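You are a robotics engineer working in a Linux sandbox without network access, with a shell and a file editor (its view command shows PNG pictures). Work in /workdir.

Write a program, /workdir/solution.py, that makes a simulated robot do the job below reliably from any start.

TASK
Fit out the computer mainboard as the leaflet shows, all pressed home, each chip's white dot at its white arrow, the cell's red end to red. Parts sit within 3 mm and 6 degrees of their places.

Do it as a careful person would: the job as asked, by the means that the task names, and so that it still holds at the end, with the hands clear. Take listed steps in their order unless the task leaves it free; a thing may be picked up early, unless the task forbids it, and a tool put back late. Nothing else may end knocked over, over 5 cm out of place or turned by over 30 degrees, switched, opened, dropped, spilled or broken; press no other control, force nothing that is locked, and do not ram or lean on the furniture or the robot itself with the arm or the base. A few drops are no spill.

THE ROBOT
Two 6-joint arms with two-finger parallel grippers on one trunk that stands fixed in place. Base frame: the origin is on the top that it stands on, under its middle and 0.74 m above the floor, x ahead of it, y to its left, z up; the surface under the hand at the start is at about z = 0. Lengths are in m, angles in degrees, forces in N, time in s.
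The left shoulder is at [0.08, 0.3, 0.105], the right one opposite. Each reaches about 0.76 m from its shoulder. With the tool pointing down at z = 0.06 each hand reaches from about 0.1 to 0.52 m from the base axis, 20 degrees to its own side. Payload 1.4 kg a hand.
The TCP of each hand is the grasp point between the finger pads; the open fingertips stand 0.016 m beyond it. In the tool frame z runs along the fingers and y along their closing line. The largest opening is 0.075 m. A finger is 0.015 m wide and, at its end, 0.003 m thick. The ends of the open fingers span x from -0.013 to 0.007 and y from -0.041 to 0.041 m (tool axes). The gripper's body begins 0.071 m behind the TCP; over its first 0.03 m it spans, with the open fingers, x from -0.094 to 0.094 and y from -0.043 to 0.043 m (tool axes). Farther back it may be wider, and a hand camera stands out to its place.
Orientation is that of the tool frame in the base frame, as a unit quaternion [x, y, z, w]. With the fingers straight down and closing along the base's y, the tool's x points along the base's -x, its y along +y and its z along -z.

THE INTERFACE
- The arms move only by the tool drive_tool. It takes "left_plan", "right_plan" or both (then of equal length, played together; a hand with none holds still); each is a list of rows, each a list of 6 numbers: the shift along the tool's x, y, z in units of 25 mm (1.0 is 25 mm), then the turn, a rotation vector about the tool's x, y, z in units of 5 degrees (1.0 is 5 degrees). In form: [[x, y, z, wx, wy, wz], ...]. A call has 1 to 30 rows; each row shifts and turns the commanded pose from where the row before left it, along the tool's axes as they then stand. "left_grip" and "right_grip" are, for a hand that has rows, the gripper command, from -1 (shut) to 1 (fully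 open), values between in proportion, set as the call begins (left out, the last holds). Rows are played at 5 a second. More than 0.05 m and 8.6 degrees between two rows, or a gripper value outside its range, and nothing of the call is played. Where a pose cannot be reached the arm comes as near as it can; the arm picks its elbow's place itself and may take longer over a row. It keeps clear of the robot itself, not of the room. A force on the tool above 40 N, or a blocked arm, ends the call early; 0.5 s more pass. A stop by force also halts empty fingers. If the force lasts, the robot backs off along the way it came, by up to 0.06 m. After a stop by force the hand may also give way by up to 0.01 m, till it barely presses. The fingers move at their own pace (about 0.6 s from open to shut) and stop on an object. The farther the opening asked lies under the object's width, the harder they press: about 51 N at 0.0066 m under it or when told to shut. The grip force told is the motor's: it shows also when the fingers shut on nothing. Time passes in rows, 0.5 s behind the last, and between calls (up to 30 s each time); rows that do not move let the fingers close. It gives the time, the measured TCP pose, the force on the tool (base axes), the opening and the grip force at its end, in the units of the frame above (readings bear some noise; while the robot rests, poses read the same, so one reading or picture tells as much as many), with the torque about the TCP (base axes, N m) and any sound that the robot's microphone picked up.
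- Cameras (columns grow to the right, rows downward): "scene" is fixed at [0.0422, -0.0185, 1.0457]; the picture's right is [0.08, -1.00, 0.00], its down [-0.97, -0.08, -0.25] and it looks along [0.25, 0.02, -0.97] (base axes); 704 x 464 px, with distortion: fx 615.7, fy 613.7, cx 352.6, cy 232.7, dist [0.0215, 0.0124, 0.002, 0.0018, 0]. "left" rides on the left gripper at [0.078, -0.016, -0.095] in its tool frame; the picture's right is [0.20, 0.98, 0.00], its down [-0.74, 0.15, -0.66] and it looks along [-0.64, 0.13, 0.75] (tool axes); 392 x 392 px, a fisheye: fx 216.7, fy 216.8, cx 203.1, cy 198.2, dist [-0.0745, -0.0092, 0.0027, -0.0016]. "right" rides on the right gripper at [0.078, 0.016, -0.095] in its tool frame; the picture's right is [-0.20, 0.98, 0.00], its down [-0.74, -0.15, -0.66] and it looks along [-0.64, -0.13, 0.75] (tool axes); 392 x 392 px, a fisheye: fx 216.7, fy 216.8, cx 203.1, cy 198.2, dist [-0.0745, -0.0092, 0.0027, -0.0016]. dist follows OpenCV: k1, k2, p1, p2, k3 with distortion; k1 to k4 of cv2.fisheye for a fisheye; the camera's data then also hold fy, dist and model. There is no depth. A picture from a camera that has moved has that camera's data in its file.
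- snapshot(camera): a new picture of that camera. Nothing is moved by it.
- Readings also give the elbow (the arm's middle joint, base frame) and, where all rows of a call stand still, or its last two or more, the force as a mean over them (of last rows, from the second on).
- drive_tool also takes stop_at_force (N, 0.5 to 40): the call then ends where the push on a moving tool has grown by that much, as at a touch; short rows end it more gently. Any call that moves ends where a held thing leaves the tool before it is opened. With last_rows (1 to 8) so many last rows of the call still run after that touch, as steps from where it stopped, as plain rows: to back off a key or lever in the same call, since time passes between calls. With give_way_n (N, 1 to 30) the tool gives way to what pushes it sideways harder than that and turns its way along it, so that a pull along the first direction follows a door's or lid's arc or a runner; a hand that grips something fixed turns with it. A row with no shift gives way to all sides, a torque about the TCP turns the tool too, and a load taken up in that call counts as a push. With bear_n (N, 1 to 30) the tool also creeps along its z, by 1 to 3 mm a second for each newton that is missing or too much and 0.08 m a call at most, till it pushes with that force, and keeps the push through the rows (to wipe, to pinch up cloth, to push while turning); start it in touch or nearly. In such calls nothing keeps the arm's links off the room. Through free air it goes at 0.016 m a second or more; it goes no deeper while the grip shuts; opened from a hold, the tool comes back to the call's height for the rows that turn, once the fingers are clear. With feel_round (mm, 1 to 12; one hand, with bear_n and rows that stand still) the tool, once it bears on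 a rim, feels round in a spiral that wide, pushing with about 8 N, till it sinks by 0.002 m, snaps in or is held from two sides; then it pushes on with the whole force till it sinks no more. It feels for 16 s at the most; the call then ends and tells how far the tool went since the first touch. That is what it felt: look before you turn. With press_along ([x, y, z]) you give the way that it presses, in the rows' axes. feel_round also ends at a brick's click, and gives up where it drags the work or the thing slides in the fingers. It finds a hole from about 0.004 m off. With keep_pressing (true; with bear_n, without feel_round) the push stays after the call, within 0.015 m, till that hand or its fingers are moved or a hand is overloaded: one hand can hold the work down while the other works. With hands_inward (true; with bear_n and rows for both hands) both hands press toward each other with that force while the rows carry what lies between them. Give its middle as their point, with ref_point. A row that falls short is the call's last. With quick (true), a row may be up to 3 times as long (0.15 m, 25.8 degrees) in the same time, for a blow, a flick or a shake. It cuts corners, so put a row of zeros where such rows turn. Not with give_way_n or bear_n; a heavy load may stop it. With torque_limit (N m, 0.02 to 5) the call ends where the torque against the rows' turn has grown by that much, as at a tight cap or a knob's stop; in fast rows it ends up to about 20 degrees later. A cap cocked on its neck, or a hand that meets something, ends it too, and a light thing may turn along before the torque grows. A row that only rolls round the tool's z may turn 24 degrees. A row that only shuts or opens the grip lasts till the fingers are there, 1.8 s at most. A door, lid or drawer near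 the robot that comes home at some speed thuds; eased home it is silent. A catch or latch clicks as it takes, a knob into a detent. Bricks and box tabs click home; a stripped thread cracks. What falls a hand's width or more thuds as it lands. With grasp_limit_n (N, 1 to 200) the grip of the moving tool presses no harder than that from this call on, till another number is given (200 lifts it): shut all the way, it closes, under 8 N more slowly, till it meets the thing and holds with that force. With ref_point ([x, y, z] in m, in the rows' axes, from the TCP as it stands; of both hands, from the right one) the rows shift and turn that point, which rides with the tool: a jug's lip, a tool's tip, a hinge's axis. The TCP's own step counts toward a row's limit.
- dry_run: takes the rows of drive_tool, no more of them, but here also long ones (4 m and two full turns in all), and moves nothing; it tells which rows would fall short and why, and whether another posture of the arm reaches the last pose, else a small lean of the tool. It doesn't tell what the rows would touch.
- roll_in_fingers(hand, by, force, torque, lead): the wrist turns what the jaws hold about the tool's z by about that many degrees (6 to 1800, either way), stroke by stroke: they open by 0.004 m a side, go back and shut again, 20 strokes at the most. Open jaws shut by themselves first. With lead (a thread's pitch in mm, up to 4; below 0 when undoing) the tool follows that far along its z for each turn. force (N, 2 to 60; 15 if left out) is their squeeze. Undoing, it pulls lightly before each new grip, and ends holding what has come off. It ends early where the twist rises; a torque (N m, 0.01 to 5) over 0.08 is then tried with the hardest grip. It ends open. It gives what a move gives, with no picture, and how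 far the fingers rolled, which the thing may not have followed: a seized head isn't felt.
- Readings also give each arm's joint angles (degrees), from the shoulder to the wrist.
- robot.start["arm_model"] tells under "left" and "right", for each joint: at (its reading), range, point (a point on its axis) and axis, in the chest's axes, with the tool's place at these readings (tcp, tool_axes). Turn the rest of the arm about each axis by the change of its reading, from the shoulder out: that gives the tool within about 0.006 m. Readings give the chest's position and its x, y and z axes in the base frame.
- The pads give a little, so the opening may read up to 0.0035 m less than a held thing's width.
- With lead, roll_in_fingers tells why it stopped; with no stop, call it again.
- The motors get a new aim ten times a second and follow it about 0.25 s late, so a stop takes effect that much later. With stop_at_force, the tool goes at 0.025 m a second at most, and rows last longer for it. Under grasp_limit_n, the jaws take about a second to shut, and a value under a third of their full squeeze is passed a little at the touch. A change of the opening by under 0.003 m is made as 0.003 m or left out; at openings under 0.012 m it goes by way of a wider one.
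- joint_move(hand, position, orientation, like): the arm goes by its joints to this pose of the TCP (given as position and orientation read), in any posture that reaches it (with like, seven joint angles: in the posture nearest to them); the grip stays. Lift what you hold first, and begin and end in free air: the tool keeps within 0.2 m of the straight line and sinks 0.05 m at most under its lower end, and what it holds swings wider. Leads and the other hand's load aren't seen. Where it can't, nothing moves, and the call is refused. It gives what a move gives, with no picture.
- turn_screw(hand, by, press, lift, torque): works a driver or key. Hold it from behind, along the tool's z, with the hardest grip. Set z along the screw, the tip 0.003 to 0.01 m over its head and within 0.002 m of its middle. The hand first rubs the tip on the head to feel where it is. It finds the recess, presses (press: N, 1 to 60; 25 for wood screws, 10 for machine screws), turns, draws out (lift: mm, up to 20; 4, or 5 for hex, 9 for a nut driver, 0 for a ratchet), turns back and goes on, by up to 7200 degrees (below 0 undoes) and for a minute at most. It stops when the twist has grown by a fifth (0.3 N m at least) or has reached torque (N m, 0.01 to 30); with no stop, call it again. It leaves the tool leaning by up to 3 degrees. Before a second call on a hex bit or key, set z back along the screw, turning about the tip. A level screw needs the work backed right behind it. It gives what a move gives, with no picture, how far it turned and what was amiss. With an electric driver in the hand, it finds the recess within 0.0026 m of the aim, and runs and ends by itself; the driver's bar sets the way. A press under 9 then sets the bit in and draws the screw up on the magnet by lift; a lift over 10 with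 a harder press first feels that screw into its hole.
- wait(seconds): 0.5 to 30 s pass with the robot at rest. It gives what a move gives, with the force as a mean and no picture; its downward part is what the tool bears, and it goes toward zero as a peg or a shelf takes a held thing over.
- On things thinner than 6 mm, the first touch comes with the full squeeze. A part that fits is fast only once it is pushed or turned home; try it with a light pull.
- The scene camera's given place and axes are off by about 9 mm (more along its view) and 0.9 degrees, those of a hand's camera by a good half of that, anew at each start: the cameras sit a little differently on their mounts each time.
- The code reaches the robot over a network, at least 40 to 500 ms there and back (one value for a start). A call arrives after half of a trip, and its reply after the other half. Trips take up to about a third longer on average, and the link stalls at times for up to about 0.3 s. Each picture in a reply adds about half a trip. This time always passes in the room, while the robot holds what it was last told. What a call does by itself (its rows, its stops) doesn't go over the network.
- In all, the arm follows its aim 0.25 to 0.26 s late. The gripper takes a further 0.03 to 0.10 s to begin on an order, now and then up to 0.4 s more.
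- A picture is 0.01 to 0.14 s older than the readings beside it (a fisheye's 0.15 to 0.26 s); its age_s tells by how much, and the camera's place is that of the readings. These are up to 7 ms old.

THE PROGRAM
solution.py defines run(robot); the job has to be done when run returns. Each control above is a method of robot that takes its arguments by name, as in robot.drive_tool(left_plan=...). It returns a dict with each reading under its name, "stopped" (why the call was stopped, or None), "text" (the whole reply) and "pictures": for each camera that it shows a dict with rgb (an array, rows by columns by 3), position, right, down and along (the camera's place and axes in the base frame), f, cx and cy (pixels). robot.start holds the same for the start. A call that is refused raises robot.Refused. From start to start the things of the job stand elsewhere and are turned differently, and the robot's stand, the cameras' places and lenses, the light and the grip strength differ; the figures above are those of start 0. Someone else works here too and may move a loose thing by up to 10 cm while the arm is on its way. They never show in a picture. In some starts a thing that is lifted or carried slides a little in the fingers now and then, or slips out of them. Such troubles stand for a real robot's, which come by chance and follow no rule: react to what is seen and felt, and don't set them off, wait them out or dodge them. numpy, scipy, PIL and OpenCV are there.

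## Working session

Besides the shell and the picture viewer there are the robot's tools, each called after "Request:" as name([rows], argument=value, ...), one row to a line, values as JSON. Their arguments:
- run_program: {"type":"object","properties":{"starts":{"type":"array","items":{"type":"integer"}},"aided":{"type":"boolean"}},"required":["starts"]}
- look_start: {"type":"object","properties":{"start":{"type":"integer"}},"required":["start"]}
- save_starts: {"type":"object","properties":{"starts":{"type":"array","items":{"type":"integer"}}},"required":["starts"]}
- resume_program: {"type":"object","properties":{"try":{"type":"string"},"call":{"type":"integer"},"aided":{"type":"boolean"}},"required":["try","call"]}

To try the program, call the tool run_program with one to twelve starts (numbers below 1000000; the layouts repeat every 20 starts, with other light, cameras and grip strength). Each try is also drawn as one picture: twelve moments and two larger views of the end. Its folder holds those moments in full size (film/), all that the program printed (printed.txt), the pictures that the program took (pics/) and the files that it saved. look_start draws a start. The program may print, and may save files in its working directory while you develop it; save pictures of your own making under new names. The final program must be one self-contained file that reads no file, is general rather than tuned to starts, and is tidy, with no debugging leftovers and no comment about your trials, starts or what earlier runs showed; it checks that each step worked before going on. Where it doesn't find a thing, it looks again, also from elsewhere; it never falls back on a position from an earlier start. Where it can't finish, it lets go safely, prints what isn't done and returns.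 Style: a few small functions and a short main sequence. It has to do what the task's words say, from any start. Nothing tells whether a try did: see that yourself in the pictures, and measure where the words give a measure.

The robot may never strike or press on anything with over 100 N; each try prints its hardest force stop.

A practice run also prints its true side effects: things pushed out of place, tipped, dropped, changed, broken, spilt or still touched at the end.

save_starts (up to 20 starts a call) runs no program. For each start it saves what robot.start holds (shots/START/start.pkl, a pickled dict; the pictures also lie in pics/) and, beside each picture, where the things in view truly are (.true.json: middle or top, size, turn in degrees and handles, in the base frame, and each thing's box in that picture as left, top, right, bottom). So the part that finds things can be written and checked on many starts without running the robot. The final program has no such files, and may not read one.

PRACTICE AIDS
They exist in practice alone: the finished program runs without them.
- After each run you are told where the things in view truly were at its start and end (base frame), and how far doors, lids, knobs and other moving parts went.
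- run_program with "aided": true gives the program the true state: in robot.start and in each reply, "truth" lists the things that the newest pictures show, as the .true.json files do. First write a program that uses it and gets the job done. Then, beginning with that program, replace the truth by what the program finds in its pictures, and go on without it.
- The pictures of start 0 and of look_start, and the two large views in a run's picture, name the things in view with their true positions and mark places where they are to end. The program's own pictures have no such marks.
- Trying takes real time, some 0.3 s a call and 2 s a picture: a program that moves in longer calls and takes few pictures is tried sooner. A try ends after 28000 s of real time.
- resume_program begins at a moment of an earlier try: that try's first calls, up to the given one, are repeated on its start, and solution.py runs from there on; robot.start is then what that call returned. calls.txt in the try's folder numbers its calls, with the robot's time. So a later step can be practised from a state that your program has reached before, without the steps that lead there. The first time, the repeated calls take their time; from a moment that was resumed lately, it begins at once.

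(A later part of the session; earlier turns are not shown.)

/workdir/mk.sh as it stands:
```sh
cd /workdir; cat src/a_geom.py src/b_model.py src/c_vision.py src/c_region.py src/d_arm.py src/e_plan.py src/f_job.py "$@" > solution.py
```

```bash
cd /workdir && sed -n '/===== modulator/,$p' tmp/fake0/trace.txt | grep -v "measured\|settle" | head -60 | cut -c1-190; echo; sed -n '/===== heat/,$p' tmp/fake5/trace.txt | grep -v "measured\|settle" | head -30 | cut -c1-190; tail -3 tmp/fake5/trace.txt | cut -c1-190; uptime; free -m
```

```text
[393 417s] ===== modulator
[393 417s]   travel bare z 89 103 90 lift 2 cpu 0.2
[395 420s]   look 83 r [  36. -381.   90.] corr [-0.1  0.   0.1  0.   0.  -0. ] fit 1.00  cpu 0.8
[395 420s]   travel bare z 90 90 90 lift 0 cpu 0.1
[397 423s]   look 84 r [  43. -372.   90.] corr [-0.1  0.1 -0.   0.  -0.   0. ] fit 1.00  cpu 0.8
[397 423s]   travel bare z 90 90 90 lift 0 cpu 0.1
[399 426s]   look 85 r [  38. -360.   90.] corr [ 0.1  0.1 -0.1 -0.  -0.   0. ] fit 0.99  cpu 2.9
[399 426s]   lying modulator (31.1 -370.9 21.3 yaw -87 tilt 22) q 0.68 cpu 0.9
[399 426s]  inspect True 0.56/585 (31.0 -371.0 21.5 yaw -86 tilt 21)
[399 426s] PLAN modulator right from (30.3 -371.5 33.4 yaw -86 tilt 21) to (54.1 -119.2 51.8 yaw -0 tilt 0) w 43 slant 10/12 yaw -0 tip -12.4 cpu 0.3
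[399 426s]   travel bare z 90 141 75 lift 9 cpu 4.5
[401 432s]   look 86 r [  27. -365.   75.] corr [ 0.   0.1  0.1  0.   0.  -0. ] fit 1.00  cpu 1.0
[401 432s]   recheck [-0.01 -0.01 -0.   -0.01 -0.    0.02] ['1.00/367', '1.00/368'] q [0.69]
[403 433s]   look 87 r [  28. -366.   55.] corr [-0.   0.  -0.1 -0.  -0.   0. ] fit 1.00  cpu 0.8
[403 433s]   recheck [-0.02  0.01 -0.   -0.02 -0.01 -0.01] ['1.00/367', '1.00/367'] q [0.73]
[407 438s]  picked o 42.3
[407 438s]   travel load z 75 131 90 lift 6 cpu 5.2
[410 443s]   look 88 r [  46. -119.   70.] corr [ 0.  -0.  -0.   0.  -0.1  0. ] fit 0.96  cpu 3.8
[410 443s]   in hand [ 0.09  0.04 -0.26  0.02 -0.31 -0.04] ['1.00/280', '1.00/280', '1.00/280'] o 42.3
[412 444s]   look 89 r [  47. -119.   64.] corr [ 0.  -0.1 -0.   0.   0.  -0. ] fit 0.96  cpu 1.0
[412 444s]   in hand [ 0.07  0.01 -0.13  0.01 -0.11 -0.03] ['1.00/281', '1.00/281', '1.00/282'] o 42.3
[414 446s]   set_on True n=2 [-0.  0.  1. -0.  0.  0.]
[415 448s]    TEXT heard: snap
[415 448s]    press [-0.  0.  1. -0.  0.  0.] F [-0.7 -0.1  0.4] o 42.3
[416 451s]    press [-22.73 -14.5  -45.74  -4.84   7.6   -0.03] F [-0.7 -0.1  0.4] o 42.3
[417 451s]    press [-22.73 -14.5  -45.74  -4.84   7.6   -0.03] F [-0.7 -0.1  0.4] o 42.3
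[420 454s]   look 90 r [  24. -133.   40.] corr [ 0.  -0.  -0.  -0.   0.1 -0. ] fit 0.99  cpu 2.3
[420 454s]   quality modulator [0.56]
[420 454s] ===== heat sink
[421 454s]   travel bare z 40 176 84 lift 20 cpu 0.7
[423 457s]   look 91 r [-158. -264.   84.] corr [-0.2  0.   0.1  0.   0.1 -0. ] fit 0.97  cpu 1.2
[424 457s]   travel bare z 84 131 84 lift 0 cpu 0.1
[426 461s]   look 92 r [-158. -252.   84.] corr [-0.1  0.2  0.  -0.  -0.   0. ] fit 0.98  cpu 2.0
[427 461s]   travel bare z 84 137 84 lift 0 cpu 0.1
[429 464s]   look 93 r [-169. -247.   84.] corr [-0.  -0.1  0.   0.1  0.   0. ] fit 0.98  cpu 1.3
[429 464s]   lying heat sink (-169.1 -259.9 15.8 yaw -49 tilt 15) q 0.83 cpu 0.5
[429 464s]  inspect True 0.73/1083 (-168.1 -257.1 16.1 yaw -49 tilt 15)
[437 464s] PLAN heat sink right from (-169.9 -258.6 24.7 yaw -49 tilt 15) to (48.0 30.0 51.0 yaw -0 tilt 0) w 52 slant 25/20 yaw -0 tip -5.1 cpu 1.3
[437 464s]   travel bare z 84 200 68 lift 0 cpu 0.3
[439 470s]   look 94 r [-183. -262.   68.] corr [-0.3 -0.2 -0.1  0.   0.  -0.1] fit 0.98  cpu 1.3
[439 470s]   recheck [ 0.15  0.03  0.   -0.    0.    0.14] ['0.96/144', '0.96/146'] q [0.6]
[441 472s]   look 95 r [-178. -259.   50.] corr [-0.   0.1 -0.  -0.  -0.   0. ] fit 0.98  cpu 1.7
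[441 472s]   recheck [ 0.03 -0.01  0.    0.   -0.   -0.04] ['0.94/120', '0.94/120'] q [0.55]
[445 476s]  picked o 50.7
[445 476s]   travel load z 70 195 96 lift 0 cpu 0.2
[448 482s]   look 96 r [43. 30. 76.] corr [ 0.3  0.   0.1 -0.  -0.  -0. ] fit 0.98  cpu 1.5
[448 482s]   in hand [-0.02 -0.08  0.01  0.01 -0.03  0.02] ['1.00/83', '1.00/83', '1.00/83'] o 50.7
[450 483s]   look 97 r [43. 30. 70.] corr [ 0. -0.  0.  0. -0. -0.] fit 0.99  cpu 2.5
[450 483s]   in hand [-0.01 -0.02  0.01  0.   -0.01  0.01] ['1.00/83', '1.00/83', '1.00/83'] o 50.7
[452 485s]   set_on True n=2 [-0. -0.  1.  0. -0.  0.]
[453 488s]    TEXT heard: snap
[453 488s]    press [-0. -0.  1.  0. -0.  0.] F [-0.7 -0.1  0.4] o 50.7
[454 491s]    press [-30.79 -26.18 -65.25  -8.6   10.03   0.2 ] F [-0.7 -0.1  0.4] o 50.7
[455 492s]    press [-30.79 -26.18 -65.25  -8.6   10.03   0.2 ] F [-0.7 -0.1  0.4] o 50.7
[458 494s]   look 98 r [14.  5. 27.] corr [-0.  -0.1 -0.1  0.  -0.  -0. ] fit 0.97  cpu 1.7
[458 494s]   quality heat sink [-0.72]
[459 495s] TROUBLE it is not in its place
[459 495s] ===== heat sink
[459 495s]   travel bare z 42 191 118 lift 13 cpu 1.1
[460 499s]   travel bare z 109 110 110 lift 0 cpu 0.9

[412 447s] ===== heat sink
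[413 447s]   travel bare z 86 134 77 lift 2 cpu 0.9
[415 452s]   look 91 r [-181. -343.   77.] corr [-0.1  0.2 -0.1  0.  -0.  -0. ] fit 1.00  cpu 0.8
[416 452s]   travel bare z 77 128 77 lift 0 cpu 0.0
[418 455s]   look 92 r [-170. -339.   77.] corr [-0.1  0.1  0.   0.  -0.   0. ] fit 1.00  cpu 0.9
[419 455s]   travel bare z 77 128 77 lift 0 cpu 0.0
[421 459s]   look 93 r [-168. -328.   77.] corr [-0.   0.1  0.1 -0.   0.   0. ] fit 0.94  cpu 1.1
[421 459s]   lying heat sink (-178.9 -333.7 9.3 yaw 11 tilt 179) q 0.73 cpu 0.5
[421 459s]  inspect True 0.84/213 (-179.8 -336.1 9.1 yaw 16 tilt 90)
[426 459s] PLAN heat sink right from (-171.2 -333.6 9.1 yaw 16 tilt 90) to (-65.9 -177.0 32.9 yaw 88 tilt 24) w 57 slant 26/40 yaw 88 tip -14.4 cpu 1.2
[426 459s]   travel bare z 77 128 58 lift 0 cpu 0.0
[428 461s]   look 94 r [-178. -335.   58.] corr [-0. -0.  0.  0.  0.  0.] fit 0.81  cpu 1.5
[428 461s]   recheck [-0.01 -0.04 -0.    0.   -0.   -0.05] ['0.74/57', '0.74/57'] q [0.71]
[430 462s]   look 95 r [-178. -336.   39.] corr [-0.1 -0.  -0.  -0.  -0.  -0. ] fit 0.88  cpu 2.1
[430 462s]   recheck [ 0.    0.01  0.   -0.   -0.    0.07] ['0.75/59', '0.75/59'] q [0.72]
[435 468s] TROUBLE missed
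[435 468s]  picked o 66.0
[435 468s]   travel bare z 53 119 119 lift 0 cpu 0.1
[437 471s]   look 96 r [-162. -341.  119.] corr [-0.1 -0.1 -0.  -0.  -0.  -0. ] fit 1.00  cpu 1.3
[437 471s]   lying heat sink (-270.2 -252.7 9.8 yaw 171 tilt 89) q 0.00 cpu 0.3
[437 471s]   travel bare z 119 119 119 lift 0 cpu 0.0
[439 472s]   look 97 r [-152. -384.  119.] corr [ 0.  -0.1  0.1  0.   0.   0. ] fit 1.00  cpu 0.8
[439 472s]   lying heat sink (-259.0 -288.0 9.3 yaw 131 tilt 1) q 0.00 cpu 0.3
[440 472s]   travel bare z 119 127 119 lift 0 cpu 0.0
[442 475s]   look 98 r [-148. -251.  119.] corr [-0.1  0.1 -0.1 -0.   0.   0. ] fit 0.96  cpu 1.7
[442 475s]   lying heat sink (-91.0 -343.0 42.7 yaw -159 tilt 90) q 0.00 cpu 0.3
[442 475s]   travel bare z 119 127 119 lift 0 cpu 0.0
[444 477s]   look 99 r [ -19. -381.  119.] corr [ 0.1 -0.2  0.1 -0.  -0.1 -0. ] fit 1.00  cpu 3.0
[444 477s]   lying heat sink (47.1 -338.5 49.6 yaw 52 tilt 100) q 0.22 cpu 0.2
[444 477s]   travel bare z 119 119 119 lift 0 cpu 0.0
[666 749s]   measured q 0.00 1.00/68 (-265.5 305.0 8.7 yaw 180 tilt 177)
[666 749s]   measured q 0.00 1.00/74 (-265.6 296.0 9.1 yaw 179 tilt 177)
[666 749s]  inspect True 1.00/74 (-265.5 300.5 8.9 yaw 179 tilt 177)
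 05:59:59 up 11:24,  0 users,  load average: 3.01, 3.02, 1.88
               total        used        free      shared  buff/cache   available
Mem:            3984         379        3443          13         419        3605
Swap:              0           0           0
```

```bash
cd /workdir && sh mk.sh dev/knock.py && python -c "import solution" && wc -l solution.py
```

```text
1734 solution.py
```

Request:
run_program(starts=[85,91,125,131,122,133,137,130,132,121,120,129], aided=true)

```text
start 85: the program ran to its end; ended at 2500 s after 1520 calls; force stops 1, the hardest at 40 N; side effects: none; picture: runs/019_start85/film.png
truly, at the start (base frame, m): processor chip middle [0.393, 0.158, 0.024], turned -90.0 degrees; video chip middle [0.323, 0.246, 0.024], turned -90.0 degrees; clock crystal middle [0.253, 0.246, 0.024], turned -90.0 degrees; red-spot program chip middle [0.323, 0.158, 0.024], turned -90.0 degrees; blue-spot program chip middle [0.393, 0.246, 0.024], turned -90.0 degrees; sound chip middle [0.463, 0.158, 0.024], turned -90.0 degrees; port chip middle [0.463, 0.246, 0.024], turned -90.0 degrees; port chip middle [0.253, 0.158, 0.024], turned 90.0 degrees; clock cell middle [0.477, -0.309, 0.027], turned -90.0 degrees; ceramic fuse middle [0.482, -0.394, 0.026], turned -90.0 degrees; modulator can middle [0.358, -0.438, 0.023], turned 118.0 degrees; memory module middle [0.243, -0.329, 0.024], turned -90.0 degrees; memory module middle [0.282, -0.329, 0.024], turned -90.0 degrees; memory module middle [0.321, -0.329, 0.024], turned -90.0 degrees; memory module middle [0.36, -0.329, 0.024], turned -90.0 degrees; heat sink middle [0.187, -0.409, 0.01], turned -74.0 degrees
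truly, at the end (base frame, m): processor chip middle [0.248, -0.008, 0.04], turned -76.0 degrees; video chip middle [0.268, -0.083, 0.042], turned -75.0 degrees; clock crystal middle [0.283, -0.141, 0.044], turned -75.0 degrees; red-spot program chip middle [0.201, -0.012, 0.032], turned -75.0 degrees; blue-spot program chip middle [0.216, -0.07, 0.034], turned -76.0 degrees; sound chip middle [0.242, -0.168, 0.037], turned -81.0 degrees; port chip middle [0.465, 0.245, 0.024], turned -90.0 degrees; port chip middle [0.255, 0.144, 0.024], turned 88.0 degrees; clock cell middle [0.479, -0.31, 0.027], turned -90.0 degrees; ceramic fuse middle [0.483, -0.395, 0.026], turned -90.0 degrees; modulator can middle [0.359, -0.44, 0.023], turned 120.0 degrees; memory module middle [0.244, -0.33, 0.024], turned -90.0 degrees; memory module middle [0.283, -0.33, 0.024], turned -90.0 degrees; memory module middle [0.322, -0.33, 0.024], turned -90.0 degrees; memory module middle [0.361, -0.33, 0.024], turned -90.0 degrees; heat sink middle [0.187, -0.409, 0.01], turned -74.0 degrees
clock crystal top press 152
sound chip: the left arm was stopped (out of reach) [262]
sound chip: it does not go into its socket [682]
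sound chip: the left arm was stopped (out of reach) [726]
sound chip missed 778
sound chip: it does not go into its socket [1042]
sound chip: it does not go into its socket [1258]
sound chip: it does not go into its socket [1464]
sound chip: it lies otherwise than it seemed [1476]
right port chip: the left arm was stopped (stopped in row 1 (left hand): the force on the tool passed its limit at 40 N (the readings are from after the stop); the commanded pose is now the measured one) [1511]
right port chip: it lies otherwise than it seemed [1514]
py", line 1388, in pick
    hover(arm, part.T @ grip.T, max(45, grip.width + GAPE))
    ~~~~~^^^^^^^^^^^^^^^^^^^^^^^^^^^^^^^^^^^^^^^^^^^^^^^^^^
  File "solution.py", line 1354, in hover
    bring(arm, arm.goal(approach(H, height)), opening)
    ~~~~~^^^^^^^^^^^^^^^^^^^^^^^^^^^^^^^^^^^^^^^^^^^^^
  File "solution.py", line 1169, in bring
    arm.travel(joints, opening)
    ~~~~~~~~~~^^^^^^^^^^^^^^^^^
  File "solution.py", line 1607, in <lambda>
    new = lambda *a, **k: f(old, *a, **k)
                          ~^^^^^^^^^^^^^^
  File "solution.py", line 1699, in _
    arm.drive = spy; old(arm, goal, opening)
                     ~~~^^^^^^^^^^^^^^^^^^^^
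  File "solution.py", line 906, in travel
    self.drive(*best, goal, opening=opening, pace=42)
    ~~~~~~~~~~^^^^^^^^^^^^^^^^^^^^^^^^^^^^^^^^^^^^^^^
  File "solution.py", line 1698, in spy
    del arm.drive; drive(*stops, **k)
                   ~~~~~^^^^^^^^^^^^^
  File "solution.py", line 1607, in <lambda>
    new = lambda *a, **k: f(old, *a, **k)
                          ~^^^^^^^^^^^^^^
  File "solution.py", line 1628, in _
    try: return old(arm, *a, **k)
                ~~~^^^^^^^^^^^^^^
  File "solution.py", line 842, in drive
    reply = self.robot.drive_tool(**{self.side + '_plan': rows[i:i + 30]}, **grip)
  File "solution.py", line 1595, in call
    if len(LOG) - STATE.get('dry', 0) > CAP: raise RuntimeError('call cap')
                                             ^^^^^^^^^^^^^^^^^^^^^^^^^^^^^^
RuntimeError: call cap

calls 1520 looks 203 time 2500 cpu 301 dry 19

start 91: the program ran to its end; ended at 1584 s after 927 calls; force stops 0; side effects: none; picture: runs/019_start91/film.png
truly, at the start (base frame, m): processor chip middle [0.393, 0.258, 0.024], turned -90.0 degrees; video chip middle [0.323, 0.346, 0.024], turned -90.0 degrees; clock crystal middle [0.253, 0.346, 0.024], turned -90.0 degrees; red-spot program chip middle [0.323, 0.258, 0.024], turned -90.0 degrees; blue-spot program chip middle [0.393, 0.346, 0.024], turned -90.0 degrees; sound chip middle [0.463, 0.258, 0.024], turned -90.0 degrees; port chip middle [0.463, 0.346, 0.024], turned -90.0 degrees; port chip middle [0.253, 0.258, 0.024], turned 90.0 degrees; clock cell middle [0.477, -0.209, 0.027], turned -90.0 degrees; ceramic fuse middle [0.482, -0.294, 0.026], turned -90.0 degrees; modulator can middle [0.528, -0.253, 0.017], turned 157.0 degrees; memory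 module middle [0.243, -0.229, 0.024], turned -90.0 degrees; memory module middle [0.282, -0.229, 0.024], turned -90.0 degrees; memory module middle [0.321, -0.229, 0.024], turned -90.0 degrees; memory module middle [0.36, -0.229, 0.024], turned -90.0 degrees; heat sink middle [0.33, -0.318, 0.023], turned 46.0 degrees
truly, at the end (base frame, m): processor chip middle [0.411, 0.135, 0.033], turned -89.0 degrees; clock crystal middle [0.412, -0.003, 0.033], turned -89.0 degrees; red-spot program chip middle [0.363, 0.143, 0.033], turned -90.0 degrees; blue-spot program chip middle [0.364, 0.083, 0.033], turned -89.0 degrees; sound chip middle [0.364, 0.023, 0.033], turned -89.0 degrees; port chip middle [0.315, 0.135, 0.033], turned -89.0 degrees; port chip middle [0.316, 0.057, 0.033], turned -90.0 degrees; clock cell middle [0.416, -0.041, 0.038], turned -90.0 degrees; ceramic fuse middle [0.314, 0.004, 0.038], turned -90.0 degrees; modulator can middle [0.422, -0.092, 0.041], turned -91.0 degrees; memory module middle [0.297, -0.068, 0.039], turned -90.0 degrees; memory module middle [0.363, -0.068, 0.039], turned -90.0 degrees; memory module middle [0.341, -0.068, 0.039], turned -90.0 degrees; memory module middle [0.319, -0.068, 0.039], turned -90.0 degrees; heat sink middle [0.412, 0.057, 0.043], turned 90.0 degrees; monitor plug middle [0.351, 0.503, 0.006], turned -90.0 degrees
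KNOCK processor at 892
shaken False
All parts are fitted.
calls 927 looks 110 time 1583 cpu 79 dry 50

start 125: the program ran to its end; ended at 957 s after 646 calls; force stops 0; side effects: none; picture: runs/019_start125/film.png
truly, at the start (base frame, m): processor chip middle [0.393, 0.158, 0.024], turned -90.0 degrees; video chip middle [0.323, 0.246, 0.024], turned -90.0 degrees; clock crystal middle [0.253, 0.246, 0.024], turned -90.0 degrees; red-spot program chip middle [0.323, 0.158, 0.024], turned -90.0 degrees; blue-spot program chip middle [0.393, 0.246, 0.024], turned -90.0 degrees; sound chip middle [0.463, 0.158, 0.024], turned -90.0 degrees; port chip middle [0.463, 0.246, 0.024], turned -90.0 degrees; port chip middle [0.253, 0.158, 0.024], turned 90.0 degrees; clock cell middle [0.477, -0.309, 0.027], turned -90.0 degrees; modulator can middle [0.358, -0.438, 0.023], turned 118.0 degrees; memory module middle [0.243, -0.329, 0.024], turned -90.0 degrees; memory module middle [0.282, -0.329, 0.024], turned -90.0 degrees; memory module middle [0.321, -0.329, 0.024], turned -90.0 degrees; memory module middle [0.36, -0.329, 0.024], turned -90.0 degrees; heat sink middle [0.187, -0.409, 0.01], turned -74.0 degrees; monitor plug middle [0.351, 0.403, 0.006], turned -90.0 degrees
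truly, at the end (base frame, m): processor chip middle [0.411, 0.034, 0.033], turned -90.0 degrees; video chip middle [0.411, -0.044, 0.033], turned -90.0 degrees; clock crystal middle [0.41, -0.104, 0.033], turned -91.0 degrees; red-spot program chip middle [0.363, 0.042, 0.033], turned -90.0 degrees; blue-spot program chip middle [0.363, -0.018, 0.033], turned -91.0 degrees; sound chip middle [0.363, -0.078, 0.033], turned -90.0 degrees; port chip middle [0.315, -0.043, 0.033], turned -90.0 degrees; port chip middle [0.315, 0.035, 0.033], turned -90.0 degrees; clock cell middle [0.414, -0.142, 0.039], turned -90.0 degrees; ceramic fuse middle [0.312, -0.096, 0.038], turned -90.0 degrees; modulator can middle [0.42, -0.193, 0.041], turned -90.0 degrees; memory module middle [0.295, -0.168, 0.039], turned -91.0 degrees; memory module middle [0.361, -0.168, 0.039], turned -90.0 degrees; memory module middle [0.317, -0.168, 0.039], turned -91.0 degrees; memory module middle [0.339, -0.168, 0.039], turned -90.0 degrees; heat sink middle [0.411, -0.044, 0.043], turned -90.0 degrees
clock crystal top press 155
KNOCK fuse at 624
shaken False
All parts are fitted.
calls 646 looks 109 time 957 cpu 67 dry 55

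start 131: the program ran to its end; ended at 872 s after 637 calls; force stops 0; side effects: none; picture: runs/019_start131/film.png
truly, at the start (base frame, m): processor chip middle [0.393, 0.258, 0.024], turned -90.0 degrees; video chip middle [0.323, 0.346, 0.024], turned -90.0 degrees; clock crystal middle [0.253, 0.346, 0.024], turned -90.0 degrees; red-spot program chip middle [0.323, 0.258, 0.024], turned -90.0 degrees; blue-spot program chip middle [0.393, 0.346, 0.024], turned -90.0 degrees; sound chip middle [0.463, 0.258, 0.024], turned -90.0 degrees; port chip middle [0.463, 0.346, 0.024], turned -90.0 degrees; port chip middle [0.253, 0.258, 0.024], turned 90.0 degrees; clock cell middle [0.477, -0.209, 0.027], turned -90.0 degrees; ceramic fuse middle [0.482, -0.294, 0.026], turned -90.0 degrees; modulator can middle [0.528, -0.253, 0.017], turned 157.0 degrees; memory module middle [0.243, -0.229, 0.024], turned -90.0 degrees; memory module middle [0.282, -0.229, 0.024], turned -90.0 degrees; memory module middle [0.321, -0.229, 0.024], turned -90.0 degrees; memory module middle [0.36, -0.229, 0.024], turned -90.0 degrees; heat sink middle [0.33, -0.318, 0.023], turned 46.0 degrees
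truly, at the end (base frame, m): processor chip middle [0.41, 0.135, 0.033], turned -90.0 degrees; clock crystal middle [0.411, -0.003, 0.033], turned -90.0 degrees; red-spot program chip middle [0.362, 0.142, 0.033], turned -90.0 degrees; blue-spot program chip middle [0.362, 0.082, 0.033], turned -90.0 degrees; sound chip middle [0.363, 0.022, 0.033], turned -90.0 degrees; port chip middle [0.314, 0.134, 0.033], turned -90.0 degrees; port chip middle [0.314, 0.056, 0.033], turned -90.0 degrees; clock cell middle [0.415, -0.041, 0.038], turned -89.0 degrees; ceramic fuse middle [0.313, 0.003, 0.038], turned -90.0 degrees; modulator can middle [0.421, -0.092, 0.041], turned -90.0 degrees; memory module middle [0.362, -0.068, 0.039], turned -90.0 degrees; memory module middle [0.296, -0.069, 0.039], turned -90.0 degrees; memory module middle [0.318, -0.068, 0.039], turned -90.0 degrees; memory module middle [0.34, -0.068, 0.039], turned -90.0 degrees; heat sink middle [0.41, 0.057, 0.043], turned 89.0 degrees; monitor plug middle [0.351, 0.503, 0.006], turned -90.0 degrees
KNOCK processor at 603
shaken False
All parts are fitted.
calls 637 looks 109 time 872 cpu 69 dry 51

start 122: the program ran to its end; ended at 1887 s after 1100 calls; force stops 0; side effects: none; picture: runs/019_start122/film.png
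truly, at the start (base frame, m): processor chip middle [0.393, 0.158, 0.024], turned -90.0 degrees; video chip middle [0.323, 0.246, 0.024], turned -90.0 degrees; clock crystal middle [0.253, 0.246, 0.024], turned -90.0 degrees; red-spot program chip middle [0.323, 0.158, 0.024], turned -90.0 degrees; blue-spot program chip middle [0.393, 0.246, 0.024], turned -90.0 degrees; sound chip middle [0.463, 0.158, 0.024], turned -90.0 degrees; port chip middle [0.463, 0.246, 0.024], turned -90.0 degrees; port chip middle [0.253, 0.158, 0.024], turned 90.0 degrees; clock cell middle [0.477, -0.309, 0.027], turned -90.0 degrees; modulator can middle [0.291, -0.436, 0.023], turned -39.0 degrees; memory module middle [0.243, -0.329, 0.024], turned -90.0 degrees; memory module middle [0.282, -0.329, 0.024], turned -90.0 degrees; memory module middle [0.321, -0.329, 0.024], turned -90.0 degrees; memory module middle [0.36, -0.329, 0.024], turned -90.0 degrees; heat sink middle [0.395, -0.457, 0.016], turned -93.0 degrees; monitor plug middle [0.351, 0.403, 0.006], turned -90.0 degrees
truly, at the end (base frame, m): processor chip middle [0.411, 0.034, 0.033], turned -90.0 degrees; video chip middle [0.411, -0.044, 0.033], turned -90.0 degrees; clock crystal middle [0.41, -0.104, 0.033], turned -91.0 degrees; red-spot program chip middle [0.363, 0.042, 0.033], turned -91.0 degrees; blue-spot program chip middle [0.363, -0.018, 0.033], turned -90.0 degrees; sound chip middle [0.363, -0.078, 0.033], turned -90.0 degrees; port chip middle [0.315, 0.034, 0.033], turned -90.0 degrees; port chip middle [0.315, -0.044, 0.033], turned -90.0 degrees; clock cell middle [0.414, -0.142, 0.038], turned -91.0 degrees; ceramic fuse middle [0.313, -0.097, 0.038], turned -91.0 degrees; modulator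 can middle [0.42, -0.193, 0.041], turned -90.0 degrees; memory module middle [0.339, -0.169, 0.039], turned -90.0 degrees; memory module middle [0.361, -0.169, 0.039], turned -90.0 degrees; memory module middle [0.314, -0.167, 0.045], turned -91.0 degrees; memory module middle [0.295, -0.169, 0.039], turned -90.0 degrees; heat sink middle [0.411, -0.044, 0.043], turned -90.0 degrees
clock crystal top press 146
clock crystal: out of the left arm's reach [147]
KNOCK memory module 3 at 679
shaken True
check top press 793
check top press 812
check top press 828
check top press 844
check: out of the left arm's reach [844]
check top press 942
check top press 962
check top press 985
check top press 1003
check: out of the left arm's reach [1003]
check_over 1099 ['memory module 3'] shaken False
Traceback (most recent call last):
  File "solution.py", line 1712, in _
    try: old(Rec(robot))
         ~~~^^^^^^^^^^^^
  File "solution.py", line 1579, in run
    missing = [part.name for part in scene.parts if not part.done] + ['a part that has popped out'] * scene.shaken
                                                                     ~~~~~~~~~~~~~~~~~~~~~~~~~~~~~~~^~~~~~~~~~~~~~
TypeError: can't multiply sequence by non-int of type 'numpy.bool'

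calls 1100 looks 249 time 1887 cpu 128 dry 44

start 133: the program ran to its end; ended at 1356 s after 920 calls; force stops 0; side effects: none; picture: runs/019_start133/film.png
truly, at the start (base frame, m): processor chip middle [0.343, 0.158, 0.024], turned -90.0 degrees; video chip middle [0.273, 0.246, 0.024], turned -90.0 degrees; clock crystal middle [0.203, 0.246, 0.024], turned -90.0 degrees; red-spot program chip middle [0.273, 0.158, 0.024], turned -90.0 degrees; blue-spot program chip middle [0.343, 0.246, 0.024], turned -90.0 degrees; sound chip middle [0.413, 0.158, 0.024], turned -90.0 degrees; port chip middle [0.413, 0.246, 0.024], turned -90.0 degrees; port chip middle [0.203, 0.158, 0.024], turned 90.0 degrees; clock cell middle [0.427, -0.309, 0.027], turned -90.0 degrees; ceramic fuse middle [0.432, -0.394, 0.026], turned -90.0 degrees; modulator can middle [0.299, -0.455, 0.017], turned -51.0 degrees; memory module middle [0.193, -0.329, 0.024], turned -90.0 degrees; memory module middle [0.232, -0.329, 0.024], turned -90.0 degrees; memory module middle [0.271, -0.329, 0.024], turned -90.0 degrees; memory module middle [0.31, -0.329, 0.024], turned -90.0 degrees; heat sink middle [0.355, -0.356, 0.023], turned 151.0 degrees
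truly, at the end (base frame, m): processor chip middle [0.361, 0.034, 0.033], turned -90.0 degrees; clock crystal middle [0.361, -0.104, 0.033], turned -90.0 degrees; red-spot program chip middle [0.313, 0.042, 0.033], turned -90.0 degrees; blue-spot program chip middle [0.313, -0.018, 0.033], turned -91.0 degrees; sound chip middle [0.313, -0.078, 0.033], turned -90.0 degrees; port chip middle [0.265, -0.044, 0.033], turned -90.0 degrees; port chip middle [0.265, 0.034, 0.033], turned -90.0 degrees; clock cell middle [0.365, -0.142, 0.038], turned -90.0 degrees; ceramic fuse middle [0.263, -0.097, 0.038], turned -90.0 degrees; modulator can middle [0.371, -0.193, 0.041], turned -90.0 degrees; memory module middle [0.193, -0.329, 0.024], turned -90.0 degrees; memory module middle [0.312, -0.169, 0.039], turned -90.0 degrees; memory module middle [0.268, -0.169, 0.039], turned -90.0 degrees; memory module middle [0.29, -0.169, 0.039], turned -90.0 degrees; heat sink middle [0.361, -0.044, 0.043], turned -90.0 degrees; monitor plug middle [0.301, 0.403, 0.006], turned -90.0 degrees
video chip top press 126
sound chip top press 294
memory module 4 no plan 479
memory module 4 no plan 488
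memory module 4 no plan 512
memory module 4: it is not to be seen where a hand can take it [570]
memory module 4 no plan 765
memory module 4 no plan 795
memory module 4: it is not to be seen where a hand can take it [844]
memory module 4 no plan 852
memory module 4 no plan 874
memory module 4: it is not to be seen where a hand can take it [919]
Not fitted: memory module 4
calls 920 looks 210 time 1356 cpu 177 dry 104

start 137: the program ran to its end; ended at 2479 s after 1447 calls; force stops 1, the hardest at 40 N; side effects: none; picture: runs/019_start137/film.png
truly, at the start (base frame, m): processor chip middle [0.343, 0.258, 0.024], turned -90.0 degrees; video chip middle [0.273, 0.346, 0.024], turned -90.0 degrees; clock crystal middle [0.203, 0.346, 0.024], turned -90.0 degrees; red-spot program chip middle [0.273, 0.258, 0.024], turned -90.0 degrees; blue-spot program chip middle [0.343, 0.346, 0.024], turned -90.0 degrees; sound chip middle [0.413, 0.258, 0.024], turned -90.0 degrees; port chip middle [0.413, 0.346, 0.024], turned -90.0 degrees; port chip middle [0.203, 0.258, 0.024], turned 90.0 degrees; clock cell middle [0.427, -0.209, 0.027], turned -90.0 degrees; ceramic fuse middle [0.432, -0.294, 0.026], turned -90.0 degrees; modulator can middle [0.352, -0.363, 0.018], turned 2.0 degrees; memory module middle [0.193, -0.229, 0.024], turned -90.0 degrees; memory module middle [0.232, -0.229, 0.024], turned -90.0 degrees; memory module middle [0.271, -0.229, 0.024], turned -90.0 degrees; memory module middle [0.31, -0.229, 0.024], turned -90.0 degrees; heat sink middle [0.368, -0.209, 0.023], turned -90.0 degrees
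truly, at the end (base frame, m): processor chip middle [0.361, 0.134, 0.033], turned -90.0 degrees; video chip middle [0.361, 0.056, 0.033], turned -90.0 degrees; clock crystal middle [0.361, -0.004, 0.033], turned -90.0 degrees; red-spot program chip middle [0.313, 0.142, 0.033], turned -90.0 degrees; blue-spot program chip middle [0.313, 0.082, 0.033], turned -90.0 degrees; sound chip middle [0.313, 0.022, 0.033], turned -90.0 degrees; port chip middle [0.265, 0.134, 0.033], turned -90.0 degrees; port chip middle [0.265, 0.056, 0.033], turned -90.0 degrees; clock cell middle [0.365, -0.042, 0.045], turned -159.0 degrees; ceramic fuse middle [0.263, 0.003, 0.038], turned -90.0 degrees; modulator can middle [0.371, -0.093, 0.041], turned -89.0 degrees; memory module middle [0.246, -0.069, 0.039], turned -90.0 degrees; memory module middle [0.312, -0.069, 0.039], turned -90.0 degrees; memory module middle [0.268, -0.069, 0.039], turned -90.0 degrees; memory module middle [0.29, -0.069, 0.039], turned -90.0 degrees; heat sink middle [0.361, 0.056, 0.043], turned -90.0 degrees
KNOCK cell at 651
shaken True
check top press 774
check top press 785
check top press 797
check top press 809
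check top press 822
check top press 834
check top press 847
check top press 859
check top press 873
check top press 884
check top press 906
check top press 919
check top press 934
check top press 990
check top press 1002
check_over 1013 [] shaken True
check_over 1110 ['memory module 2'] shaken False
check top press 1237
check top press 1248
check top press 1259
check top press 1270
check top press 1282
check top press 1293
check top press 1306
check top press 1319
check top press 1334
check top press 1349
check top press 1361
check top press 1375
check top press 1388
check top press 1410
check top press 1425
check_over 1446 [] shaken True
Traceback (most recent call last):
  File "solution.py", line 1712, in _
    try: old(Rec(robot))
         ~~~^^^^^^^^^^^^
  File "solution.py", line 1579, in run
    missing = [part.name for part in scene.parts if not part.done] + ['a part that has popped out'] * scene.shaken
                                                                     ~~~~~~~~~~~~~~~~~~~~~~~~~~~~~~~^~~~~~~~~~~~~~
TypeError: can't multiply sequence by non-int of type 'numpy.bool'

calls 1447 looks 286 time 2479 cpu 143 dry 84

start 130: the program ran to its end; ended at 919 s after 701 calls; force stops 0; side effects: none; picture: runs/019_start130/film.png
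truly, at the start (base frame, m): processor chip middle [0.393, 0.308, 0.024], turned -90.0 degrees; video chip middle [0.323, 0.396, 0.024], turned -90.0 degrees; clock crystal middle [0.253, 0.396, 0.024], turned -90.0 degrees; red-spot program chip middle [0.323, 0.308, 0.024], turned -90.0 degrees; blue-spot program chip middle [0.393, 0.396, 0.024], turned -90.0 degrees; sound chip middle [0.463, 0.308, 0.024], turned -90.0 degrees; port chip middle [0.463, 0.396, 0.024], turned -90.0 degrees; port chip middle [0.253, 0.308, 0.024], turned 90.0 degrees; clock cell middle [0.477, -0.159, 0.027], turned -90.0 degrees; ceramic fuse middle [0.482, -0.244, 0.026], turned -90.0 degrees; modulator can middle [0.393, -0.272, 0.024], turned 90.0 degrees; memory module middle [0.243, -0.179, 0.024], turned -90.0 degrees; memory module middle [0.282, -0.179, 0.024], turned -90.0 degrees; memory module middle [0.321, -0.179, 0.024], turned -90.0 degrees; memory module middle [0.36, -0.179, 0.024], turned -90.0 degrees; heat sink middle [0.194, -0.148, 0.009], turned 99.0 degrees
truly, at the end (base frame, m): processor chip middle [0.411, 0.184, 0.033], turned -90.0 degrees; video chip middle [0.411, 0.106, 0.033], turned -89.0 degrees; clock crystal middle [0.412, 0.046, 0.033], turned -89.0 degrees; red-spot program chip middle [0.363, 0.192, 0.033], turned -90.0 degrees; blue-spot program chip middle [0.363, 0.132, 0.033], turned -89.0 degrees; sound chip middle [0.363, 0.072, 0.033], turned -89.0 degrees; port chip middle [0.315, 0.106, 0.033], turned -89.0 degrees; port chip middle [0.315, 0.184, 0.033], turned -89.0 degrees; clock cell middle [0.416, 0.008, 0.039], turned -90.0 degrees; ceramic fuse middle [0.314, 0.053, 0.038], turned -90.0 degrees; modulator can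 middle [0.422, -0.043, 0.041], turned -90.0 degrees; memory module middle [0.341, -0.019, 0.039], turned -90.0 degrees; memory module middle [0.363, -0.019, 0.039], turned -90.0 degrees; memory module middle [0.319, -0.019, 0.039], turned -90.0 degrees; memory module middle [0.297, -0.019, 0.039], turned -90.0 degrees; heat sink middle [0.411, 0.106, 0.043], turned 91.0 degrees
KNOCK modulator at 673
shaken False
All parts are fitted.
calls 701 looks 100 time 919 cpu 60 dry 51

start 132: the program ran to its end; ended at 1000 s after 642 calls; force stops 0; side effects: none; picture: runs/019_start132/film.png
truly, at the start (base frame, m): processor chip middle [0.393, 0.308, 0.024], turned -90.0 degrees; video chip middle [0.323, 0.396, 0.024], turned -90.0 degrees; clock crystal middle [0.253, 0.396, 0.024], turned -90.0 degrees; red-spot program chip middle [0.323, 0.308, 0.024], turned -90.0 degrees; blue-spot program chip middle [0.393, 0.396, 0.024], turned -90.0 degrees; sound chip middle [0.463, 0.308, 0.024], turned -90.0 degrees; port chip middle [0.463, 0.396, 0.024], turned -90.0 degrees; port chip middle [0.253, 0.308, 0.024], turned 90.0 degrees; clock cell middle [0.477, -0.159, 0.027], turned -90.0 degrees; ceramic fuse middle [0.482, -0.244, 0.026], turned -90.0 degrees; modulator can middle [0.188, -0.053, 0.009], turned -166.0 degrees; memory module middle [0.243, -0.179, 0.024], turned -90.0 degrees; memory module middle [0.282, -0.179, 0.024], turned -90.0 degrees; memory module middle [0.321, -0.179, 0.024], turned -90.0 degrees; memory module middle [0.36, -0.179, 0.024], turned -90.0 degrees; heat sink middle [0.358, -0.303, 0.017], turned 47.0 degrees
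truly, at the end (base frame, m): processor chip middle [0.411, 0.184, 0.033], turned -90.0 degrees; video chip middle [0.411, 0.106, 0.033], turned -90.0 degrees; clock crystal middle [0.411, 0.046, 0.033], turned -90.0 degrees; red-spot program chip middle [0.363, 0.192, 0.033], turned -90.0 degrees; blue-spot program chip middle [0.363, 0.132, 0.033], turned -90.0 degrees; sound chip middle [0.363, 0.072, 0.033], turned -90.0 degrees; port chip middle [0.315, 0.106, 0.033], turned -90.0 degrees; port chip middle [0.315, 0.184, 0.033], turned -90.0 degrees; clock cell middle [0.415, 0.008, 0.039], turned -90.0 degrees; ceramic fuse middle [0.313, 0.053, 0.038], turned -90.0 degrees; modulator can middle [0.421, -0.043, 0.041], turned -90.0 degrees; memory module middle [0.362, -0.019, 0.039], turned -90.0 degrees; memory module middle [0.34, -0.019, 0.039], turned -90.0 degrees; memory module middle [0.318, -0.018, 0.039], turned -90.0 degrees; memory module middle [0.296, -0.019, 0.039], turned -90.0 degrees; heat sink middle [0.411, 0.106, 0.043], turned 90.0 degrees
KNOCK fuse at 614
shaken False
All parts are fitted.
calls 642 looks 100 time 1000 cpu 60 dry 56

start 121: the program ran to its end; ended at 2820 s after 1582 calls; force stops 0; side effects: none; picture: runs/019_start121/film.png
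truly, at the start (base frame, m): processor chip middle [0.343, 0.308, 0.024], turned -90.0 degrees; video chip middle [0.273, 0.396, 0.024], turned -90.0 degrees; clock crystal middle [0.203, 0.396, 0.024], turned -90.0 degrees; red-spot program chip middle [0.273, 0.308, 0.024], turned -90.0 degrees; blue-spot program chip middle [0.343, 0.396, 0.024], turned -90.0 degrees; sound chip middle [0.413, 0.308, 0.024], turned -90.0 degrees; port chip middle [0.413, 0.396, 0.024], turned -90.0 degrees; port chip middle [0.203, 0.308, 0.024], turned 90.0 degrees; clock cell middle [0.427, -0.159, 0.027], turned -90.0 degrees; ceramic fuse middle [0.432, -0.244, 0.026], turned -90.0 degrees; modulator can middle [0.343, -0.265, 0.027], turned -15.0 degrees; memory module middle [0.193, -0.179, 0.024], turned -90.0 degrees; memory module middle [0.232, -0.179, 0.024], turned -90.0 degrees; memory module middle [0.271, -0.179, 0.024], turned -90.0 degrees; memory module middle [0.31, -0.179, 0.024], turned -90.0 degrees; heat sink middle [0.479, -0.191, 0.016], turned 160.0 degrees
truly, at the end (base frame, m): processor chip middle [0.361, 0.184, 0.033], turned -90.0 degrees; video chip middle [0.361, 0.106, 0.033], turned -90.0 degrees; clock crystal middle [0.361, 0.046, 0.033], turned -90.0 degrees; red-spot program chip middle [0.313, 0.192, 0.033], turned -90.0 degrees; blue-spot program chip middle [0.313, 0.132, 0.033], turned -91.0 degrees; sound chip middle [0.313, 0.072, 0.033], turned -90.0 degrees; port chip middle [0.265, 0.106, 0.033], turned -90.0 degrees; port chip middle [0.265, 0.184, 0.033], turned -90.0 degrees; clock cell middle [0.37, 0.008, 0.04], turned -180.0 degrees; ceramic fuse middle [0.263, 0.053, 0.038], turned -90.0 degrees; modulator can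 middle [0.372, -0.043, 0.041], turned -89.0 degrees; memory module middle [0.246, -0.018, 0.039], turned -90.0 degrees; memory module middle [0.29, -0.018, 0.039], turned -90.0 degrees; memory module middle [0.312, -0.018, 0.039], turned -90.0 degrees; memory module middle [0.268, -0.019, 0.039], turned -90.0 degrees; heat sink middle [0.361, 0.106, 0.043], turned -90.0 degrees
ue
check top press 810
check top press 822
check top press 834
check top press 845
check top press 861
check top press 873
check top press 886
check top press 899
check top press 913
check top press 924
check top press 935
check top press 948
check top press 960
check top press 977
check top press 994
check_over 1007 [] shaken True
check top press 1103
check top press 1114
check top press 1131
check top press 1142
check top press 1157
check top press 1168
check top press 1179
check top press 1197
check top press 1208
check top press 1220
check top press 1234
check top press 1245
check top press 1256
check top press 1266
check top press 1279
check_over 1300 [] shaken True
check top press 1396
check top press 1407
check top press 1419
check top press 1430
check top press 1442
check top press 1457
check top press 1469
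check top press 1482
check top press 1504
check top press 1516
check top press 1531
check top press 1547
check top press 1569
parts if not p.done], 'shaken', scene.shaken)
    ~~~^^^^^^^
  File "solution.py", line 1543, in check_over
    hover(arm, H)
    ~~~~~^^^^^^^^
  File "solution.py", line 1354, in hover
    bring(arm, arm.goal(approach(H, height)), opening)
    ~~~~~^^^^^^^^^^^^^^^^^^^^^^^^^^^^^^^^^^^^^^^^^^^^^
  File "solution.py", line 1169, in bring
    arm.travel(joints, opening)
    ~~~~~~~~~~^^^^^^^^^^^^^^^^^
  File "solution.py", line 1607, in <lambda>
    new = lambda *a, **k: f(old, *a, **k)
                          ~^^^^^^^^^^^^^^
  File "solution.py", line 1699, in _
    arm.drive = spy; old(arm, goal, opening)
                     ~~~^^^^^^^^^^^^^^^^^^^^
  File "solution.py", line 906, in travel
    self.drive(*best, goal, opening=opening, pace=42)
    ~~~~~~~~~~^^^^^^^^^^^^^^^^^^^^^^^^^^^^^^^^^^^^^^^
  File "solution.py", line 1698, in spy
    del arm.drive; drive(*stops, **k)
                   ~~~~~^^^^^^^^^^^^^
  File "solution.py", line 1607, in <lambda>
    new = lambda *a, **k: f(old, *a, **k)
                          ~^^^^^^^^^^^^^^
  File "solution.py", line 1628, in _
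    try: return old(arm, *a, **k)
                ~~~^^^^^^^^^^^^^^
  File "solution.py", line 842, in drive
    reply = self.robot.drive_tool(**{self.side + '_plan': rows[i:i + 30]}, **grip)
  File "solution.py", line 1595, in call
    if len(LOG) - STATE.get('dry', 0) > CAP: raise RuntimeError('call cap')
                                             ^^^^^^^^^^^^^^^^^^^^^^^^^^^^^^
RuntimeError: call cap

calls 1582 looks 286 time 2820 cpu 138 dry 81

start 120: the program ran to its end; ended at 1348 s after 869 calls; force stops 0; side effects: none; picture: runs/019_start120/film.png
truly, at the start (base frame, m): processor chip middle [0.393, 0.258, 0.024], turned -90.0 degrees; video chip middle [0.323, 0.346, 0.024], turned -90.0 degrees; clock crystal middle [0.253, 0.346, 0.024], turned -90.0 degrees; red-spot program chip middle [0.323, 0.258, 0.024], turned -90.0 degrees; blue-spot program chip middle [0.393, 0.346, 0.024], turned -90.0 degrees; sound chip middle [0.463, 0.258, 0.024], turned -90.0 degrees; port chip middle [0.463, 0.346, 0.024], turned -90.0 degrees; port chip middle [0.253, 0.258, 0.024], turned 90.0 degrees; clock cell middle [0.477, -0.209, 0.027], turned -90.0 degrees; ceramic fuse middle [0.482, -0.294, 0.026], turned -90.0 degrees; modulator can middle [0.394, -0.345, 0.021], turned -175.0 degrees; memory module middle [0.243, -0.229, 0.024], turned -90.0 degrees; memory module middle [0.282, -0.229, 0.024], turned -90.0 degrees; memory module middle [0.321, -0.229, 0.024], turned -90.0 degrees; memory module middle [0.36, -0.229, 0.024], turned -90.0 degrees; heat sink middle [0.195, -0.231, 0.016], turned -139.0 degrees
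truly, at the end (base frame, m): processor chip middle [0.411, 0.134, 0.033], turned -90.0 degrees; video chip middle [0.411, 0.056, 0.033], turned -90.0 degrees; clock crystal middle [0.411, -0.004, 0.033], turned -90.0 degrees; blue-spot program chip middle [0.363, 0.082, 0.033], turned -90.0 degrees; sound chip middle [0.363, 0.022, 0.033], turned -90.0 degrees; port chip middle [0.315, 0.056, 0.033], turned -90.0 degrees; clock cell middle [0.415, -0.042, 0.039], turned -90.0 degrees; ceramic fuse middle [0.313, 0.003, 0.038], turned -90.0 degrees; modulator can middle [0.421, -0.093, 0.041], turned -90.0 degrees; memory module middle [0.34, -0.069, 0.039], turned -90.0 degrees; memory module middle [0.362, -0.069, 0.039], turned -90.0 degrees; memory module middle [0.31, -0.068, 0.033], turned -88.0 degrees; memory module middle [0.296, -0.069, 0.039], turned -90.0 degrees; heat sink middle [0.411, 0.056, 0.043], turned -90.0 degrees; monitor plug middle [0.351, 0.503, 0.006], turned -90.0 degrees; monitor plug middle [0.351, 0.545, 0.006], turned -90.0 degrees
KNOCK memory module 3 at 621
shaken True
check_over 735 ['memory module 3'] shaken False
memory module 3: it is not to be seen where a hand can take it [803]
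memory module 3 no plan 810
memory module 3: it is not to be seen where a hand can take it [868]
Traceback (most recent call last):
  File "solution.py", line 1712, in _
    try: old(Rec(robot))
         ~~~^^^^^^^^^^^^
  File "solution.py", line 1579, in run
    missing = [part.name for part in scene.parts if not part.done] + ['a part that has popped out'] * scene.shaken
                                                                     ~~~~~~~~~~~~~~~~~~~~~~~~~~~~~~~^~~~~~~~~~~~~~
TypeError: can't multiply sequence by non-int of type 'numpy.bool'

calls 869 looks 213 time 1348 cpu 142 dry 64

start 129: the program ran to its end; ended at 906 s after 634 calls; force stops 0; side effects: none; picture: runs/019_start129/film.png
truly, at the start (base frame, m): processor chip middle [0.393, 0.258, 0.024], turned -90.0 degrees; video chip middle [0.323, 0.346, 0.024], turned -90.0 degrees; clock crystal middle [0.253, 0.346, 0.024], turned -90.0 degrees; red-spot program chip middle [0.323, 0.258, 0.024], turned -90.0 degrees; blue-spot program chip middle [0.393, 0.346, 0.024], turned -90.0 degrees; sound chip middle [0.463, 0.258, 0.024], turned -90.0 degrees; port chip middle [0.463, 0.346, 0.024], turned -90.0 degrees; port chip middle [0.253, 0.258, 0.024], turned 90.0 degrees; clock cell middle [0.477, -0.209, 0.027], turned -90.0 degrees; ceramic fuse middle [0.482, -0.294, 0.026], turned -90.0 degrees; modulator can middle [0.402, -0.254, 0.023], turned -6.0 degrees; memory module middle [0.243, -0.229, 0.024], turned -90.0 degrees; memory module middle [0.282, -0.229, 0.024], turned -90.0 degrees; memory module middle [0.321, -0.229, 0.024], turned -90.0 degrees; memory module middle [0.36, -0.229, 0.024], turned -90.0 degrees; heat sink middle [0.219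, -0.06, 0.02], turned 24.0 degrees
truly, at the end (base frame, m): processor chip middle [0.411, 0.134, 0.033], turned -90.0 degrees; video chip middle [0.411, 0.056, 0.033], turned -90.0 degrees; clock crystal middle [0.411, -0.004, 0.033], turned -90.0 degrees; red-spot program chip middle [0.363, 0.142, 0.033], turned -90.0 degrees; blue-spot program chip middle [0.363, 0.082, 0.033], turned -90.0 degrees; sound chip middle [0.363, 0.022, 0.033], turned -90.0 degrees; port chip middle [0.315, 0.057, 0.033], turned -90.0 degrees; port chip middle [0.315, 0.134, 0.033], turned -90.0 degrees; clock cell middle [0.415, -0.042, 0.038], turned -90.0 degrees; ceramic fuse middle [0.313, 0.003, 0.038], turned -90.0 degrees; modulator can middle [0.421, -0.093, 0.041], turned -90.0 degrees; memory module middle [0.296, -0.068, 0.039], turned -90.0 degrees; memory module middle [0.362, -0.069, 0.039], turned -90.0 degrees; memory module middle [0.34, -0.069, 0.039], turned -90.0 degrees; memory module middle [0.318, -0.069, 0.039], turned -90.0 degrees; heat sink middle [0.411, 0.056, 0.043], turned -90.0 degrees
KNOCK fuse at 603
shaken False
All parts are fitted.
calls 634 looks 101 time 906 cpu 61 dry 44
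```

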